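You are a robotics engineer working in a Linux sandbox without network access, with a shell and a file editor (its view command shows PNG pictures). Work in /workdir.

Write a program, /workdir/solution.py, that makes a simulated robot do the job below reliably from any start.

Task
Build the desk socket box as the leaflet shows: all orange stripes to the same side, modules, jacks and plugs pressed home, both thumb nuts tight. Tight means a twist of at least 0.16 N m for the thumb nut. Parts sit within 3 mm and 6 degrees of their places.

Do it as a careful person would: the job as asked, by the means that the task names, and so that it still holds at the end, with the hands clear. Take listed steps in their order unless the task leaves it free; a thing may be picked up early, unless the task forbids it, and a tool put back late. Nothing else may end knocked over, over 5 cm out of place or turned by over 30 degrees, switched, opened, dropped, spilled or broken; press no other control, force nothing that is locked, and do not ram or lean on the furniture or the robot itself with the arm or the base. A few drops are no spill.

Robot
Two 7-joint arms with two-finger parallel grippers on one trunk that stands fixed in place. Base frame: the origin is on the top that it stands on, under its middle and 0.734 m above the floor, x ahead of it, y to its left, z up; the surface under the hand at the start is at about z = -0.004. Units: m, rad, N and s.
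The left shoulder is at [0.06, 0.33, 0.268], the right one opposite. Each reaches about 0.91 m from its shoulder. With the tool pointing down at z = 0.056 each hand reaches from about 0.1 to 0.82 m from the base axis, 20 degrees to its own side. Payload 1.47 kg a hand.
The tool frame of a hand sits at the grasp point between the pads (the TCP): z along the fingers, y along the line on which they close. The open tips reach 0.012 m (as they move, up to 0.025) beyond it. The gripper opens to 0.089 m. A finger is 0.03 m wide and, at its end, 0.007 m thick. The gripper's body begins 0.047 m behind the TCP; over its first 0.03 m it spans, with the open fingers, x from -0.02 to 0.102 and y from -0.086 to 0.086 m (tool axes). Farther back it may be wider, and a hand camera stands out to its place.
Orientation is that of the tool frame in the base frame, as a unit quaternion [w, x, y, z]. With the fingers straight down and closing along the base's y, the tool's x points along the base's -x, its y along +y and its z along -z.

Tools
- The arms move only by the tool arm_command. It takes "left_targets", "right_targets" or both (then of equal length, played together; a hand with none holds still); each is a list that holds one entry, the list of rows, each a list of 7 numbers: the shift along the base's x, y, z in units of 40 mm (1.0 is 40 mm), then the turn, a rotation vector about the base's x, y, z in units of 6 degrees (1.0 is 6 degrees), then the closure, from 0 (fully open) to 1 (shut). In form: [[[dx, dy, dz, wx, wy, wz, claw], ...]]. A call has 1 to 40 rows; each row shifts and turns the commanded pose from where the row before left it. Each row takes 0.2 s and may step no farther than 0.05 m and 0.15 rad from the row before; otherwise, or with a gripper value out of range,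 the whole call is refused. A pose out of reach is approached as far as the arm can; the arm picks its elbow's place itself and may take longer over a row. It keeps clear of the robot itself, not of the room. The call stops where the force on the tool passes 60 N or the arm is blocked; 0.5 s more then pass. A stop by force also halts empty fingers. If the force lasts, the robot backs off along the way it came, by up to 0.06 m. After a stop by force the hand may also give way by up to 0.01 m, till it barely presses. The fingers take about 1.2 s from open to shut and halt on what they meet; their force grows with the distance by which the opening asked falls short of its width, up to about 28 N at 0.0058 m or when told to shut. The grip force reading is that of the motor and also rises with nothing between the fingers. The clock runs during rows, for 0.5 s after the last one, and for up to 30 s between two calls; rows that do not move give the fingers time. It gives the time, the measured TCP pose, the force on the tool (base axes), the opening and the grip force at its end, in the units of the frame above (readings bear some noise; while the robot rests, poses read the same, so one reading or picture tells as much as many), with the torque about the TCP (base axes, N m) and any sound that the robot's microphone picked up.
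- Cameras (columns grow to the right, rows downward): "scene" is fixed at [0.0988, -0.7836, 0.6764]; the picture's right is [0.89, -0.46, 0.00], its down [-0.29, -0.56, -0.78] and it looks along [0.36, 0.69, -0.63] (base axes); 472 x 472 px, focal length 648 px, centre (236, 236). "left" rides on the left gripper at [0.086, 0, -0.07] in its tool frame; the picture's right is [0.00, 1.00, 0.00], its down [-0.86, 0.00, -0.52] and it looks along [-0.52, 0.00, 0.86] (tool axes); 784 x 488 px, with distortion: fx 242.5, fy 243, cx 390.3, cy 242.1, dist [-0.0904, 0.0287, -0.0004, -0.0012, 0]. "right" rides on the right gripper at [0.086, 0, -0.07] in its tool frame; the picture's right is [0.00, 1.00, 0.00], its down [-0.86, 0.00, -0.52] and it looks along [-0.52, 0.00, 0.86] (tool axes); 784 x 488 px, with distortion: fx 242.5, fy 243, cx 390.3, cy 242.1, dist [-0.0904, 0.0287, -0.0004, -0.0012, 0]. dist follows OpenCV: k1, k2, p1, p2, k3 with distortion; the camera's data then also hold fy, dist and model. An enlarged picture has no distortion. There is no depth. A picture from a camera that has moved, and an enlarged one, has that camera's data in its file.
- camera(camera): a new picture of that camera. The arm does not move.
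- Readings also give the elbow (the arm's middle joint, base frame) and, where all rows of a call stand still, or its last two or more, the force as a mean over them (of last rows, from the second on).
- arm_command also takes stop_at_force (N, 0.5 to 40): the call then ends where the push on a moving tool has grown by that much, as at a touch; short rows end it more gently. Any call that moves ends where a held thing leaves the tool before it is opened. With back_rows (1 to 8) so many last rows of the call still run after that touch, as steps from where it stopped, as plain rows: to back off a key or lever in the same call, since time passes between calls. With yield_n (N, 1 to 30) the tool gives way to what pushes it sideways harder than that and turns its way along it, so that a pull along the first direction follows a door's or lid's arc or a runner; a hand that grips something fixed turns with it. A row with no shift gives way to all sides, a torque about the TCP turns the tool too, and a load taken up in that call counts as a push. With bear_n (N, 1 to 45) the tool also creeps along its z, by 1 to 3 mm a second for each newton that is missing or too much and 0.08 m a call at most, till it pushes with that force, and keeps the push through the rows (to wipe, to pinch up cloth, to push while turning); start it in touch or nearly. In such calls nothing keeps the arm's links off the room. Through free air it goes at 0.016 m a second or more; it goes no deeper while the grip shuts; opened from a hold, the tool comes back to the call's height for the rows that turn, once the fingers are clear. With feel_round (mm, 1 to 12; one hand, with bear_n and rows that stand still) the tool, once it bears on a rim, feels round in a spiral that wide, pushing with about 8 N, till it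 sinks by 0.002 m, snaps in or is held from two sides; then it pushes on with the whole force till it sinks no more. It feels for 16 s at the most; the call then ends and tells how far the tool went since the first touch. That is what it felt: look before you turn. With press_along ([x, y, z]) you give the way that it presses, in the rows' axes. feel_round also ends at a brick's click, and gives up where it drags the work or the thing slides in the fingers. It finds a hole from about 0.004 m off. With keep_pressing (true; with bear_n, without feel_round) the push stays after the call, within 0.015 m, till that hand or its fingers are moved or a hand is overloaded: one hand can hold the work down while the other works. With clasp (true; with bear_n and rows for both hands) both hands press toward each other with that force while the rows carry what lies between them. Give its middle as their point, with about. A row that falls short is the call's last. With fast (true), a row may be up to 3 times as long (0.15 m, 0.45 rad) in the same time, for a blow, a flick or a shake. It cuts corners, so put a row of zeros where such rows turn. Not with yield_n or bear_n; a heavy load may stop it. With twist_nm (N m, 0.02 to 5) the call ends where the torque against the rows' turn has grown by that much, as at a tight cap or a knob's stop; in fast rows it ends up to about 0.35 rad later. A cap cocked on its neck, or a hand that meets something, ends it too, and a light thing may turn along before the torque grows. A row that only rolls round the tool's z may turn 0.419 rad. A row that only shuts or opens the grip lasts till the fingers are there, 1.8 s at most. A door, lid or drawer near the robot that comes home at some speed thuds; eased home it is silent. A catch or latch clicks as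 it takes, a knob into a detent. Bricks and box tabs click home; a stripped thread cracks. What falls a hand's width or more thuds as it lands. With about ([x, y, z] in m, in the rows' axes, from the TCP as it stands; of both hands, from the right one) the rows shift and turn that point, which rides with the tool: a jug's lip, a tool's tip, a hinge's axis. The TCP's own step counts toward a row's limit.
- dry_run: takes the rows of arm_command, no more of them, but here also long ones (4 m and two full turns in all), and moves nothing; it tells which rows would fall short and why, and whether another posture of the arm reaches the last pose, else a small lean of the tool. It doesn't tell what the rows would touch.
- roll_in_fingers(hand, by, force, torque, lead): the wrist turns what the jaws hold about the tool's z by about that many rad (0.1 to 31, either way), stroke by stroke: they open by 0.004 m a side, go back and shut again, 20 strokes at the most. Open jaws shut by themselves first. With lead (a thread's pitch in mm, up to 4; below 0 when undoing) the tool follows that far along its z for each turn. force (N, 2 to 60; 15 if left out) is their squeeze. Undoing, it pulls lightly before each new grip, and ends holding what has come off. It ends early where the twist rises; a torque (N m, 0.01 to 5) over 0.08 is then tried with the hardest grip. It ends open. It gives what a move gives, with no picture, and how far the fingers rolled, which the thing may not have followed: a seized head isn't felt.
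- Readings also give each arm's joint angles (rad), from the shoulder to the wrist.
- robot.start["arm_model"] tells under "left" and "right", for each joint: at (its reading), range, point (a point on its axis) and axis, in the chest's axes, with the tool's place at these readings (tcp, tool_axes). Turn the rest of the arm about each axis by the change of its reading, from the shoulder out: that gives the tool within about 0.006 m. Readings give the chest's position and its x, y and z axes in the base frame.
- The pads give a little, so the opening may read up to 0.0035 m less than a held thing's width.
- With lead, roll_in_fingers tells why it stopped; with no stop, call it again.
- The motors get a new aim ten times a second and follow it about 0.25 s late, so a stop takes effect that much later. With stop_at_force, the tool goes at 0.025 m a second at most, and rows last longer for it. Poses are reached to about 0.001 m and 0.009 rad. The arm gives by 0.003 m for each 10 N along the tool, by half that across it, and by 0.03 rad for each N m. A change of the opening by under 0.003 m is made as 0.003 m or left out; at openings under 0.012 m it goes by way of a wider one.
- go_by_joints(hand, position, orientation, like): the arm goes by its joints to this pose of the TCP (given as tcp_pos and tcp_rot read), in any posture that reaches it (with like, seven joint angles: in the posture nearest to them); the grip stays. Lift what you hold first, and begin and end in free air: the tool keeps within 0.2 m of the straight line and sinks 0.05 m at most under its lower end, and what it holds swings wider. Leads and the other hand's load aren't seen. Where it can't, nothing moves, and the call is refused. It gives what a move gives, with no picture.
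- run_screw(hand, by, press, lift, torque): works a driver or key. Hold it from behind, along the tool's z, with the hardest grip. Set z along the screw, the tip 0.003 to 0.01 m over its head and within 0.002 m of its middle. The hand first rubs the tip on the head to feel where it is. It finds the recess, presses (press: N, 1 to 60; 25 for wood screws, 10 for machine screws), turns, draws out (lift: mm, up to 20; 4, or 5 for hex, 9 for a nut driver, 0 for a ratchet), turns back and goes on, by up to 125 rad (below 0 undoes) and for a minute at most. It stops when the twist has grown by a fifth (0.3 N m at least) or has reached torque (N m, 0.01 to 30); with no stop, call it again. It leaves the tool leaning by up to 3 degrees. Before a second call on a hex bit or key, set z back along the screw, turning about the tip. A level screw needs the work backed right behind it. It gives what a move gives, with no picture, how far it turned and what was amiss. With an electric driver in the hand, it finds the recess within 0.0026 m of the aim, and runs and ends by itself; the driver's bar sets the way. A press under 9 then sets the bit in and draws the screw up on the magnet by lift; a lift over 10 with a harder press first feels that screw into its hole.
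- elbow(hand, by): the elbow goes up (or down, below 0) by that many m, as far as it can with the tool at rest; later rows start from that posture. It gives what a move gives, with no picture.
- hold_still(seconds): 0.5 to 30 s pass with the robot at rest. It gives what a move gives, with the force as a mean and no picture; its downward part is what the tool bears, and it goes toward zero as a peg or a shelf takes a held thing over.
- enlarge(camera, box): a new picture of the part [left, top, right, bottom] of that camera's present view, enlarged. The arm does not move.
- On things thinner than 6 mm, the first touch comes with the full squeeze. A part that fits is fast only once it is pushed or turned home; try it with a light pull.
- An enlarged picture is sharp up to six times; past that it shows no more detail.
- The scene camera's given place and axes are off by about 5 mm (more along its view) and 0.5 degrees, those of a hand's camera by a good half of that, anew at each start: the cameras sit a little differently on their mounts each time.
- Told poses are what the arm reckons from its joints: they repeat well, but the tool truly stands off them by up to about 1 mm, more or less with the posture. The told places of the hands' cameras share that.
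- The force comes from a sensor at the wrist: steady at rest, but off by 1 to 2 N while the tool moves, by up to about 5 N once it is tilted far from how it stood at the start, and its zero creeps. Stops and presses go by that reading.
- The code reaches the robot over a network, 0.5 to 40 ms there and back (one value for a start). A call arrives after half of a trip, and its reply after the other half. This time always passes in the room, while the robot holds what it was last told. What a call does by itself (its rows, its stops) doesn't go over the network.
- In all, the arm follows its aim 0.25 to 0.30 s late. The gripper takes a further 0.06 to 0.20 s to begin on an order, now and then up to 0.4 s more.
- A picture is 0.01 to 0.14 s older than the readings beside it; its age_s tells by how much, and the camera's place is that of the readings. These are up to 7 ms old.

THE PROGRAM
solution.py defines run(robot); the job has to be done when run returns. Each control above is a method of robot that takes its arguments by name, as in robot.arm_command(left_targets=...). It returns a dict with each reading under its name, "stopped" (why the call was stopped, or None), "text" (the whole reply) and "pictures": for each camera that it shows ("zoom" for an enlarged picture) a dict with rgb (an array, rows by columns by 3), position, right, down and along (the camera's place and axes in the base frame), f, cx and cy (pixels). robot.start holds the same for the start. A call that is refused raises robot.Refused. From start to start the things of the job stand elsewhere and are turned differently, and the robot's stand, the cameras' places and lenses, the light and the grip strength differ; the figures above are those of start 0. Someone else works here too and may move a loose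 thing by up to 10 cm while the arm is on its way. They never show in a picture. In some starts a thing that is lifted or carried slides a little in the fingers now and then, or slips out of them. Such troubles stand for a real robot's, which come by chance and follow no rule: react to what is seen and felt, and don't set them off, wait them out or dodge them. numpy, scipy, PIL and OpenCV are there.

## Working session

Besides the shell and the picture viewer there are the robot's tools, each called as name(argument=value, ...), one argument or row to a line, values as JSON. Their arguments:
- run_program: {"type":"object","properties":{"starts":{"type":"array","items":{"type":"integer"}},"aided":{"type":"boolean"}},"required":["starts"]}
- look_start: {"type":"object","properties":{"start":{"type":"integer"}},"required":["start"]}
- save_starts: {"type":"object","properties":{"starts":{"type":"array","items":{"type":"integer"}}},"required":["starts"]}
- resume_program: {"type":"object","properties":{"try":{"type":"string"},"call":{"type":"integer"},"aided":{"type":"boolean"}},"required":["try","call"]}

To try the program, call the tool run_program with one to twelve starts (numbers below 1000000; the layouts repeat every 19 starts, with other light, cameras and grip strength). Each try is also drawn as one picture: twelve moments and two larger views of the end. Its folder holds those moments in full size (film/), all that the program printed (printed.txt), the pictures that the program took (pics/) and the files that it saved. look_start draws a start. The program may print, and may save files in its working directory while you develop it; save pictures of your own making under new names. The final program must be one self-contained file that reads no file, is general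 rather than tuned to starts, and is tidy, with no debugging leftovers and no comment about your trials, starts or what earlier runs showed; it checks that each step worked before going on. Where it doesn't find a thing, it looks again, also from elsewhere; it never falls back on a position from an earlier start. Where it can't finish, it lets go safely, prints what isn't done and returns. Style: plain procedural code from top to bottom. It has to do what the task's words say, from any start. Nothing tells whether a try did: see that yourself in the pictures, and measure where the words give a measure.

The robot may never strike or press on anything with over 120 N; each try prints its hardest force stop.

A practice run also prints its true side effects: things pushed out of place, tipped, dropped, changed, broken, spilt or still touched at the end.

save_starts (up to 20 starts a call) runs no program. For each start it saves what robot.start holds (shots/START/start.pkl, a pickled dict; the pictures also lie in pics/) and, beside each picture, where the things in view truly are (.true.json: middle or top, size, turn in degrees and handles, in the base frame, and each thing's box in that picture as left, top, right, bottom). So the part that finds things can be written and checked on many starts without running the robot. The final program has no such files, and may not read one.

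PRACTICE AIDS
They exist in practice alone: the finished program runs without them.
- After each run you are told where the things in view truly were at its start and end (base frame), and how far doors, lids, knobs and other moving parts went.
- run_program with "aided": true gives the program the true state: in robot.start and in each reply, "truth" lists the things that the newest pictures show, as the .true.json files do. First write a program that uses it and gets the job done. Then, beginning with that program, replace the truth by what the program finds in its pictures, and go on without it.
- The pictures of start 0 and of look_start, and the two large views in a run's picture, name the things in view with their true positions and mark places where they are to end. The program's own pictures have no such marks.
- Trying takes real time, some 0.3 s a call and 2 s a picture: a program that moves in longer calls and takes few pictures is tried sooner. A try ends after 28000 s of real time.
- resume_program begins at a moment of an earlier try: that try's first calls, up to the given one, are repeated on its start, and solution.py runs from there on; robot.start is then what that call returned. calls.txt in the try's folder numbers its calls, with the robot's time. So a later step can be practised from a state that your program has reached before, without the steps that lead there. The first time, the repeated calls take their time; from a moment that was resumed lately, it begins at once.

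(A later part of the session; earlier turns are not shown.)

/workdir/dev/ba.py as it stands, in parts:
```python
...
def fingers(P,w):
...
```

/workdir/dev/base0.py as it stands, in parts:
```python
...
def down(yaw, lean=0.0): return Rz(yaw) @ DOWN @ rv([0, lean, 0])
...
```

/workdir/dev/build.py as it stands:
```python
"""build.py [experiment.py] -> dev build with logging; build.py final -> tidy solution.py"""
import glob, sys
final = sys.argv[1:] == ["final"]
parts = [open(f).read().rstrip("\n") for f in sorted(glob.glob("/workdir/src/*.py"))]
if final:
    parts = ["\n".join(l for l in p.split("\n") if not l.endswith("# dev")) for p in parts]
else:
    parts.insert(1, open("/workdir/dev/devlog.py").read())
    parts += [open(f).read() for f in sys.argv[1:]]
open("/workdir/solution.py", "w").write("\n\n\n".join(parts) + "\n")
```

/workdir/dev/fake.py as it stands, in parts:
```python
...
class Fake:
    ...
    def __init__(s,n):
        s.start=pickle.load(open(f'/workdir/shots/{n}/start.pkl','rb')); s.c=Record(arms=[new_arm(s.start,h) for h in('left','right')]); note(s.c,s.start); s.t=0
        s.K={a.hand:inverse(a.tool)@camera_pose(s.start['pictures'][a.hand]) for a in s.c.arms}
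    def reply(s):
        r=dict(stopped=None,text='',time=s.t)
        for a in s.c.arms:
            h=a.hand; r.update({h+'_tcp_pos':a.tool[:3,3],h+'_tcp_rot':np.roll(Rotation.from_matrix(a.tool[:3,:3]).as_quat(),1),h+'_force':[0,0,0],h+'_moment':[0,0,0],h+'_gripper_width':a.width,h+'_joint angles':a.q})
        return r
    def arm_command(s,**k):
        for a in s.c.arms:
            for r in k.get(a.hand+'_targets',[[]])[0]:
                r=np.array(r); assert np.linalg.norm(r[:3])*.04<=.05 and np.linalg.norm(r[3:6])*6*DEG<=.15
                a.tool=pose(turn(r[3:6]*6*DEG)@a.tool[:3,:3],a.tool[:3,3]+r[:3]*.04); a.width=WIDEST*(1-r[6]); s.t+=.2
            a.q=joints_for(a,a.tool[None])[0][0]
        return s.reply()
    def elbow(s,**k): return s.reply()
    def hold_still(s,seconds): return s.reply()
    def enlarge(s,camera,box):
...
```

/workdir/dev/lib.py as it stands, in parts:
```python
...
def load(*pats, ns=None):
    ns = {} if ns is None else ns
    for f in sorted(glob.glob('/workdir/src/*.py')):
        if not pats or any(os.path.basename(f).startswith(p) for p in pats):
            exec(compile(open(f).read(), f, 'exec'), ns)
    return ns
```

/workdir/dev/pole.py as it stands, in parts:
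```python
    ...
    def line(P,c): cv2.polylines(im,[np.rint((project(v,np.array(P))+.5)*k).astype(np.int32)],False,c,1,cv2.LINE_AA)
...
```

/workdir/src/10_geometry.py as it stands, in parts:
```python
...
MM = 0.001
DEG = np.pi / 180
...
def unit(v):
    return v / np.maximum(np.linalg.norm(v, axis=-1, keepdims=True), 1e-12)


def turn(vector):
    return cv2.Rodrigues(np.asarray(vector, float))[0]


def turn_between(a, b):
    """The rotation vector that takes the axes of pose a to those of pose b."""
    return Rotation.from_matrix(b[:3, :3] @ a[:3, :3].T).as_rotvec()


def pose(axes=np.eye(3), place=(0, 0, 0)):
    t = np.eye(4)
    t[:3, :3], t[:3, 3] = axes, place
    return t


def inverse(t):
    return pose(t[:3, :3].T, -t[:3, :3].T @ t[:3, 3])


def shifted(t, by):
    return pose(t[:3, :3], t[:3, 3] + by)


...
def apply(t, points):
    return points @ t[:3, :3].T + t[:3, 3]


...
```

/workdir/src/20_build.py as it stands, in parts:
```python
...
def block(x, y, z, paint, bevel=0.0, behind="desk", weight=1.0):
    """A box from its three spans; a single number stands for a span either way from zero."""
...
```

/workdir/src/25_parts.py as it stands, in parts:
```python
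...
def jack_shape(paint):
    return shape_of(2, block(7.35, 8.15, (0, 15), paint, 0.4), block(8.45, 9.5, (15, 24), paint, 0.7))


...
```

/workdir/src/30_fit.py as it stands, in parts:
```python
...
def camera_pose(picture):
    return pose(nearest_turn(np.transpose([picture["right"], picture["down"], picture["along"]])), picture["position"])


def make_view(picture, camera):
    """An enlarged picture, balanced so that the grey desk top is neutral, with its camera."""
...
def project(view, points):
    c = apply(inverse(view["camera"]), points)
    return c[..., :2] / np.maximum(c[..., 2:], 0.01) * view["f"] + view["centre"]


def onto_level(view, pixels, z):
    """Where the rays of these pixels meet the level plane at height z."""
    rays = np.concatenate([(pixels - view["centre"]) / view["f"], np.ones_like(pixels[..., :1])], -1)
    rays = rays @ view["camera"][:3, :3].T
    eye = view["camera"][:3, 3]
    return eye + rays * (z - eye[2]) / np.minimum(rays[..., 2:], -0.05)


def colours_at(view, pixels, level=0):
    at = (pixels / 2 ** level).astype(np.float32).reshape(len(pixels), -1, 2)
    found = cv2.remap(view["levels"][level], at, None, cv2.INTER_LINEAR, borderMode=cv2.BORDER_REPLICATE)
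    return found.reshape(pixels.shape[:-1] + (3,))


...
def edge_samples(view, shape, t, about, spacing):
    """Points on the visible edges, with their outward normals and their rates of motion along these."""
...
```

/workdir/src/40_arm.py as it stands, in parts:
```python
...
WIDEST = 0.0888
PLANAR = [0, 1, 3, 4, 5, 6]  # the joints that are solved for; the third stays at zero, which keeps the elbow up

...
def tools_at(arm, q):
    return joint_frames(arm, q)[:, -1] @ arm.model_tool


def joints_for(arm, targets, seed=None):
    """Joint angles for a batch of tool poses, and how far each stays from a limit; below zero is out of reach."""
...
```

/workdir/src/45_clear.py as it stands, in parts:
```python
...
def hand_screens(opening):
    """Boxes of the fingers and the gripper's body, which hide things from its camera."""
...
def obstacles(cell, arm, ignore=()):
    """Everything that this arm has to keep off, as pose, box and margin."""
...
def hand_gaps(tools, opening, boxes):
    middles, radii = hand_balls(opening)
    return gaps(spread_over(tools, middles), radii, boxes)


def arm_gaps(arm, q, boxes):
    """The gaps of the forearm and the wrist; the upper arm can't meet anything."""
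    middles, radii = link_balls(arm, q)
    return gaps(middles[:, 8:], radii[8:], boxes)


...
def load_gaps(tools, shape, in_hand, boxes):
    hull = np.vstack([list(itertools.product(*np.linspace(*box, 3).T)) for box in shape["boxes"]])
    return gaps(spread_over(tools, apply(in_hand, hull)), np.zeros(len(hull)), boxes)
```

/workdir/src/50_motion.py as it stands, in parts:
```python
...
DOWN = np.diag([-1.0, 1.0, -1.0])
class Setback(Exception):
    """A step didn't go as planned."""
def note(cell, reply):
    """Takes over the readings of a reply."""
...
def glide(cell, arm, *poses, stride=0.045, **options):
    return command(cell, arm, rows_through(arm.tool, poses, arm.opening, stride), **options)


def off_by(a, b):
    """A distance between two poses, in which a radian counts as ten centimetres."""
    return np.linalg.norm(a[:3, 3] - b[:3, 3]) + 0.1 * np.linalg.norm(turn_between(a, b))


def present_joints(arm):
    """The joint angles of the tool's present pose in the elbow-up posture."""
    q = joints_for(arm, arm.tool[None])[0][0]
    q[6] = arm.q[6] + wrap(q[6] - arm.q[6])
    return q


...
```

```bash
cd /workdir; python3 - <<'E'
s=open('src/40_arm.py').read()
s=s.replace("PLANAR = [0, 1, 3, 4, 5, 6]  # the joints that are solved for; the third stays at zero, which keeps the elbow up","SOLVED = [0, 1, 3, 4, 5, 6]  # the third joint is left as it is; at zero it keeps the elbow up").replace("PLANAR","SOLVED")
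s=s.replace("        q[:, SOLVED] = np.atleast_2d(seed)[:, SOLVED]\n","        q[:] = seed\n")
open('src/40_arm.py','w').write(s)
s=open('src/50_motion.py').read()
s=s[:s.index("def present_joints")]+'''def line(a, b, count):
    """Poses on the straight way from a to b."""
    spin = turn_between(a, b)
    return np.array([pose(turn(spin * s) @ a[:3, :3], a[:3, 3] * (1 - s) + b[:3, 3] * s) for s in np.linspace(0, 1, count)])


def keeps_clear(arm, tools, q, boxes, opening):
    """Whether the arm and its load stay off everything on a way; near its ends, as far off as they are there."""
    gap = np.minimum(np.min([hand_gaps(tools, w, boxes) for w in {arm.width, opening}], 0), arm_gaps(arm, q, boxes))
    if arm.held:
        gap = np.minimum(gap, load_gaps(tools, arm.held.shape, arm.in_hand, boxes))
    gone = 0.1 * np.cumsum([0] + [off_by(a, b) for a, b in zip(tools, tools[1:])])
    return (gap >= np.minimum(0.016, np.minimum(gap[0] + gone, gap[-1] + gone[-1] - gone) - 2 * MM)).all()


def ways(cell, arm, target, q, opening):
    """Clear ways to the target, the lowest first: straight up, across by the joints from stop to stop, straight down."""
    boxes = obstacles(cell, arm)
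    front = joints_for(arm, pose(DOWN, arm.shoulder * (1, 1, 0) + (0.28, -0.1 * arm.side, 0.2))[None])[0][0]
    front[6] = (arm.q[6] + q[6]) / 2
    halfway = [(arm.q + q) / 2] if abs(q[0] + q[2] - arm.q[0] - arm.q[2]) > 1.1 else []
    low, high = sorted((arm.tool[2, 3], target[2, 3]))
    for via, level in itertools.product((halfway, [front]), (low, *(high + np.array([0, 0.02, 0.045, 0.08, 0.12, 0.17, 0.23, 0.3])))):
        joints = np.array([arm.q, *via, q])
        stops = np.array([arm.tool, *tools_at(arm, joints[1:-1]), target])
        stops[:, 2, 3] = np.maximum(stops[:, 2, 3], level)
        high_joints, slack = joints_for(arm, stops, joints)
        if slack[0] <= -1 or slack[1:].min() < 0.03:
            continue
        turns = [np.linspace(a, b, int(np.abs(b - a).max() / 0.04) + 2) for a, b in zip(high_joints, high_joints[1:])]
        across = np.vstack(turns)
        tools = np.vstack([line(arm.tool, stops[0], 8), tools_at(arm, across), line(stops[-1], target, 8)])
        angles = np.vstack([np.linspace(arm.q, high_joints[0], 8), across, np.linspace(high_joints[-1], q, 8)])
        if keeps_clear(arm, tools, angles, boxes, opening):
            yield stops, high_joints


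def by_joints(cell, arm, target, q):
    quaternion = np.roll(Rotation.from_matrix(target[:3, :3]).as_quat(), 1)
    return note(cell, cell.robot.go_by_joints(hand=arm.hand, position=target[:3, 3].tolist(), orientation=quaternion.tolist(), like=q.tolist()))


def arrived(arm, reply, target):
    if reply["stopped"] or off_by(arm.tool, target) > 6 * MM:
        raise Setback("the %s arm didn't arrive: %s" % (arm.hand, reply["stopped"]))


def travel(cell, arm, target, opening=None):
    """Takes the tool to a pose in free air, and then sets the opening of empty fingers."""
    q, slack = joints_for(arm, target[None])
    if slack[0] < 0:
        raise Setback("a pose is out of the %s arm's reach" % arm.hand)
    opening = arm.opening if opening is None else opening
    width = arm.width if arm.held else opening
    if np.abs(q[0] - arm.q).max() < 0.5 and keeps_clear(arm, line(arm.tool, target, 16), np.linspace(arm.q, q[0], 16), obstacles(cell, arm), width):
        arm.opening = opening
        return arrived(arm, glide(cell, arm, target), target)
    for _ in range(4):
        for stops, joints in ways(cell, arm, target, q[0], width):
            if stops[0][2, 3] > arm.tool[2, 3] + 4 * MM:
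                arrived(arm, glide(cell, arm, stops[0]), stops[0])
            try:
                for stop, angles in zip(stops[1:], joints[1:]):
                    arrived(arm, by_joints(cell, arm, stop, angles), stop)
            except cell.robot.Refused as refusal:
                log("refused", refusal)  # dev
                arrived(arm, glide(cell, arm, shifted(arm.tool, Z * 0.04)), arm.tool)
                break
            log("travel", arm.hand, len(stops), "level", stops[-1][2, 3], "planned", joints[-1], "off", np.abs(arm.q - joints[-1]).max())  # dev
            if off_by(stops[-1], target) > 1 * MM or opening != arm.opening:
                arm.opening = opening
                arrived(arm, glide(cell, arm, target), target)
            return
    raise Setback("found no clear way for the %s arm" % arm.hand)
'''
open('src/50_motion.py','w').write(s)
s=open('src/55_look.py').read().replace("present_joints(arm)","arm.q"); open('src/55_look.py','w').write(s)
s=open('dev/fake.py').read()
s=s.replace("    def elbow(s,**k): return s.reply()\n","""    def go_by_joints(s,hand,position,orientation,like):
        a=[a for a in s.c.arms if a.hand==hand][0]; a.tool=pose(Rotation.from_quat(np.roll(orientation,-1)).as_matrix(),position); s.t+=.8+1.1*np.abs(a.q-like).max(); a.q=np.array(like); return s.reply()
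""").replace("a.q=joints_for(a,a.tool[None])[0][0]","a.q=joints_for(a,a.tool[None],a.q)[0][0]")
open('dev/fake.py','w').write(s)
s=open('src/25_parts.py').read().replace("block(7.35, 8.15,","block(7.3, 8.1,").replace("block(8.45, 9.5","block(8.5, 9.5"); open('src/25_parts.py','w').write(s)
E
python3 dev/build.py dev/e_survey.py; python3 dev/fake.py 0 1 2 3 4 5 6 7;  grep -E "START|Setback:|no vant" /tmp/fake/log.txt | tr '\n' ' '
cat > dev/data.py <<'E'
import sys; sys.path.insert(0,'/workdir/dev')
import lib, pickle, time, glob, os; lib.load(ns=globals())
np.set_printoptions(suppress=True,precision=3,linewidth=200)
def log(*a): pass
def metas(run):
    out=[]
    with open(run+'/views.pkl','rb') as f:
        while True:
            try: out.append(pickle.load(f))
            except EOFError: return out
def get_view(run,n,M=None):
    m=(M or metas(run))[n-1]; v=make_view(dict(m['picture'],rgb=cv2.imread('%s/z/%03d.jpg'%(run,n))[...,::-1]),m['camera'])
    v.update(tool=m['tool'],screens=[(m['tool'],hand_screens(m['width']))],meta=m); return v
def image(v,gain=None):
    im=v['levels'][0][...,::-1]; return np.clip(im*(gain or 125/np.median(im)),0,255).astype(np.uint8).copy()
def draw(view,shape,t,im=None,col=(0,255,0),r=3):
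    if im is None: im=image(view)
    for p in edge_samples(view,shape,t,t[:3,3],shape['spacing']/2)['pixels']: cv2.circle(im,tuple(np.rint(p*4).astype(int)),r,col,-1,cv2.LINE_AA,2)
    return im
def sheet(ims,n,k=1,out='/workdir/v/a.png'):
    ims=[cv2.resize(i,None,fx=k,fy=k,interpolation=cv2.INTER_AREA) for i in ims]
    while len(ims)%n: ims.append(ims[0]*0)
    cv2.imwrite(out,np.vstack([np.hstack(ims[i:i+n]) for i in range(0,len(ims),n)]))
E
cat > dev/c1.py <<'E'
exec(open('/workdir/dev/data.py').read())
import collections
st=collections.defaultdict(list)
for run in sorted(glob.glob('runs/012_*')):
    T=list(pickle.load(open(run+'/truth.pkl','rb')).values()); M=metas(run)
    for n in (4,5,6,7,12,13,14,15):
        v=get_view(run,n,M); L=v['levels'][0]
        for t in T:
            c=np.array(t['centre']); top=t['foot_top_z'][1]; R=turn(Z*t['yaw']*DEG); nm=t['name']
            pts={}
            if 'module' in nm: pts={nm:(-19,14),'stripe':(0,-19.2)}; top=t['foot_top_z'][0]+.032
            elif 'housing' in nm: pts={'hstripe':(0,-28.5),'steel':(0,28)}; top=t['foot_top_z'][0]+.0455
            elif 'nut' in nm: pts={nm:(7,0)}
            elif 'jack' in nm: pts={nm:(0,0)}; top-=.002
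            else: pts={nm:(0,5) if 'light' not in nm else (0,0)}
            for k,p in pts.items():
                P=np.r_[c[:2],top]+R@np.r_[p,0]*MM; px=project(v,P[None])
                if not((px>30)&(px<v['size']-30)).all(): continue
                x,y=px[0].astype(int); desk=np.median(L[max(0,y-90):y+90:3,max(0,x-90):x+90:3].mean(2)); rgb=colours_at(v,px)[0]
                h,s,val=cv2.cvtColor(np.float32(rgb/255)[None,None],cv2.COLOR_RGB2HSV)[0,0]
                if k in('socket module','network jack'): k+=' '+('white' if s<.3 else 'red' if h<20 or h>330 else 'yellow' if h<70 else 'green' if h<180 else 'purple')
                st[k].append((h if h<330 else h-360,s,rgb.max()/desk,desk))
for k,l in sorted(st.items()):
    p=np.percentile(l,[5,50,95],axis=0); print('%-22s'%k,len(l),'hue',p[:,0].round(0),'sat',p[:,1].round(2),'val',p[:,2].round(2),'desk',p[:,3].round(0))
E
python3 dev/c1.py
```

```text
   0.0 START 0   29.2 START 1   29.9 START 2   31.9 START 3   30.6 START 4   32.4 START 5   27.9 START 6   32.2 START 7 charging module        23 hue [ 12.  38. 242.] sat [0.02 0.05 0.09] val [0.38 0.45 0.77] desk [ 77.  97. 141.]
data module            20 hue [-18.  33. 322.] sat [0.01 0.02 0.03] val [0.8  0.92 1.17] desk [ 86. 106. 139.]
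end cap                28 hue [-17. 229. 325.] sat [0.01 0.03 0.11] val [0.38 0.48 0.66] desk [ 69.  89. 123.]
hstripe                26 hue [19. 22. 26.] sat [0.48 0.67 0.84] val [1.44 1.78 2.14] desk [ 68.  90. 123.]
network jack green     19 hue [119. 124. 127.] sat [0.34 0.47 0.54] val [0.76 0.9  1.05] desk [ 83. 108. 142.]
network jack purple    20 hue [270. 273. 278.] sat [0.38 0.48 0.53] val [0.89 0.94 1.1 ] desk [ 88. 105. 143.]
network jack red       23 hue [1. 4. 9.] sat [0.51 0.71 0.81] val [1.1  1.35 1.47] desk [ 89. 102. 129.]
network jack white     1 hue [104. 104. 104.] sat [0.27 0.27 0.27] val [1.04 1.04 1.04] desk [144. 144. 144.]
network jack yellow    26 hue [44. 46. 48.] sat [0.69 0.77 0.86] val [1.44 1.56 1.75] desk [ 76. 102. 132.]
phone module           21 hue [219. 224. 227.] sat [0.31 0.55 0.64] val [0.89 1.15 1.59] desk [ 77. 114. 150.]
power adaptor          16 hue [  8. 182. 315.] sat [0.01 0.05 0.14] val [0.31 0.39 0.63] desk [ 82.  91. 131.]
socket module red      22 hue [-0.  3.  9.] sat [0.45 0.67 0.76] val [1.09 1.26 1.67] desk [ 88. 109. 142.]
socket module white    22 hue [12. 26. 41.] sat [0.04 0.06 0.09] val [1.54 1.88 2.4 ] desk [ 70.  90. 127.]
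steel                  25 hue [-12.  36. 279.] sat [0.01 0.03 0.09] val [1.16 1.5  2.13] desk [ 76.  89. 116.]
stick light            13 hue [40. 42. 53.] sat [0.11 0.15 0.16] val [1.49 1.71 1.89] desk [ 85. 100. 121.]
stripe                 133 hue [14. 21. 25.] sat [0.38 0.6  0.78] val [1.2  1.53 1.98] desk [ 77. 105. 144.]
switch module          20 hue [19. 27. 37.] sat [0.06 0.08 0.1 ] val [1.46 1.66 2.09] desk [ 84. 104. 146.]
tablet charger         13 hue [20. 33. 36.] sat [0.04 0.07 0.1 ] val [1.43 1.64 1.92] desk [ 95. 103. 129.]
thumb nut              13 hue [42. 43. 52.] sat [0.6  0.75 0.9 ] val [0.99 1.38 2.41] desk [ 85. 107. 119.]
```

```bash
cd /workdir; cat > dev/c2.py <<'E'
exec(open('/workdir/dev/data.py').read())
run='runs/012_start3'; M=metas(run); z=-.006
v=get_view(run,8,M); a,b=onto_level(v,np.array([[141.,129],[527,299]]),z); print(a,b,np.linalg.norm(a-b))
yaw=np.arctan2(-(b-a)[0],(b-a)[1]); print(np.degrees(yaw))
T=pose(turn(Z*yaw),(a+b)/2); W=np.linalg.norm(a-b)/2
def tri(obs):
    A=np.zeros((3,3));B=np.zeros(3)
    for v,p in obs:
        e=v['camera'][:3,3]; d=unit(onto_level(v,np.array([p],float),-1)[0]-e); N=np.eye(3)-np.outer(d,d); A+=N;B+=N@e
    return np.linalg.solve(A,B)
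ims=[]
st=pickle.load(open('shots/3/start.pkl','rb')); sc=st['pictures']['scene']; sv=make_view(sc,camera_pose(sc))
for v in (get_view(run,8,M),get_view(run,13,M),get_view(run,5,M),sv):
    im=image(v)
    for lean,c in((25,(0,255,0)),(35,(0,0,255))):
        P=apply(T@pose(turn(Y*lean*DEG)),np.array([[0,-W,0],[0,W,0],[0,W,.297],[0,-W,.297]]))
        cv2.polylines(im,[project(v,P).astype(np.int32)],True,c,1)
    ims.append(cv2.copyMakeBorder(im,0,488-im.shape[0],0,784-im.shape[1],0))
# stand, rectified about the light
t=[t for t in pickle.load(open(run+'/truth.pkl','rb')).values() if t['name']=='stick light'][0]; print(t)
L=pose(turn(Z*t['yaw']*DEG),np.r_[t['centre'][:2],z])
for n in(13,15):
    v=get_view(run,n,M); xs=np.arange(-190,45,.3); ys=np.arange(73.2,-73.1,-.3)
    P=np.stack(list(np.meshgrid(xs,ys))+[np.full((len(ys),len(xs)),27)],-1)*MM
    im=np.clip(colours_at(v,project(v,apply(L,P)))[...,::-1]*1.3,0,255).astype(np.uint8)[:488,:784].copy()
    for x in range(-180,41,20): cv2.putText(im,'|%d'%x,(int((x+190)/.3)-2,12),0,.4,(0,255,255))
    for y in range(-60,61,10): cv2.putText(im,'-%d'%y,(0,int((73.2-y)/.3)+4),0,.4,(0,255,255))
    print(apply(inverse(L),v['camera'][:3,3])); ims.append(im)
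sheet(ims,2,.9)
E
python3 dev/c2.py
```

```text
[ 0.473 -0.094 -0.006] [ 0.576  0.322 -0.006] 0.4277561666209772
-13.820640858984486
{'name': 'stick light', 'centre': [0.347, -0.208, 0.033], 'size': [0.02, 0.01, 0.048], 'yaw': -106.0, 'tilt': 0, 'foot_top_z': [0.009, 0.057]}
[0.021 0.038 0.416]
[-0.195 -0.078  0.416]
```

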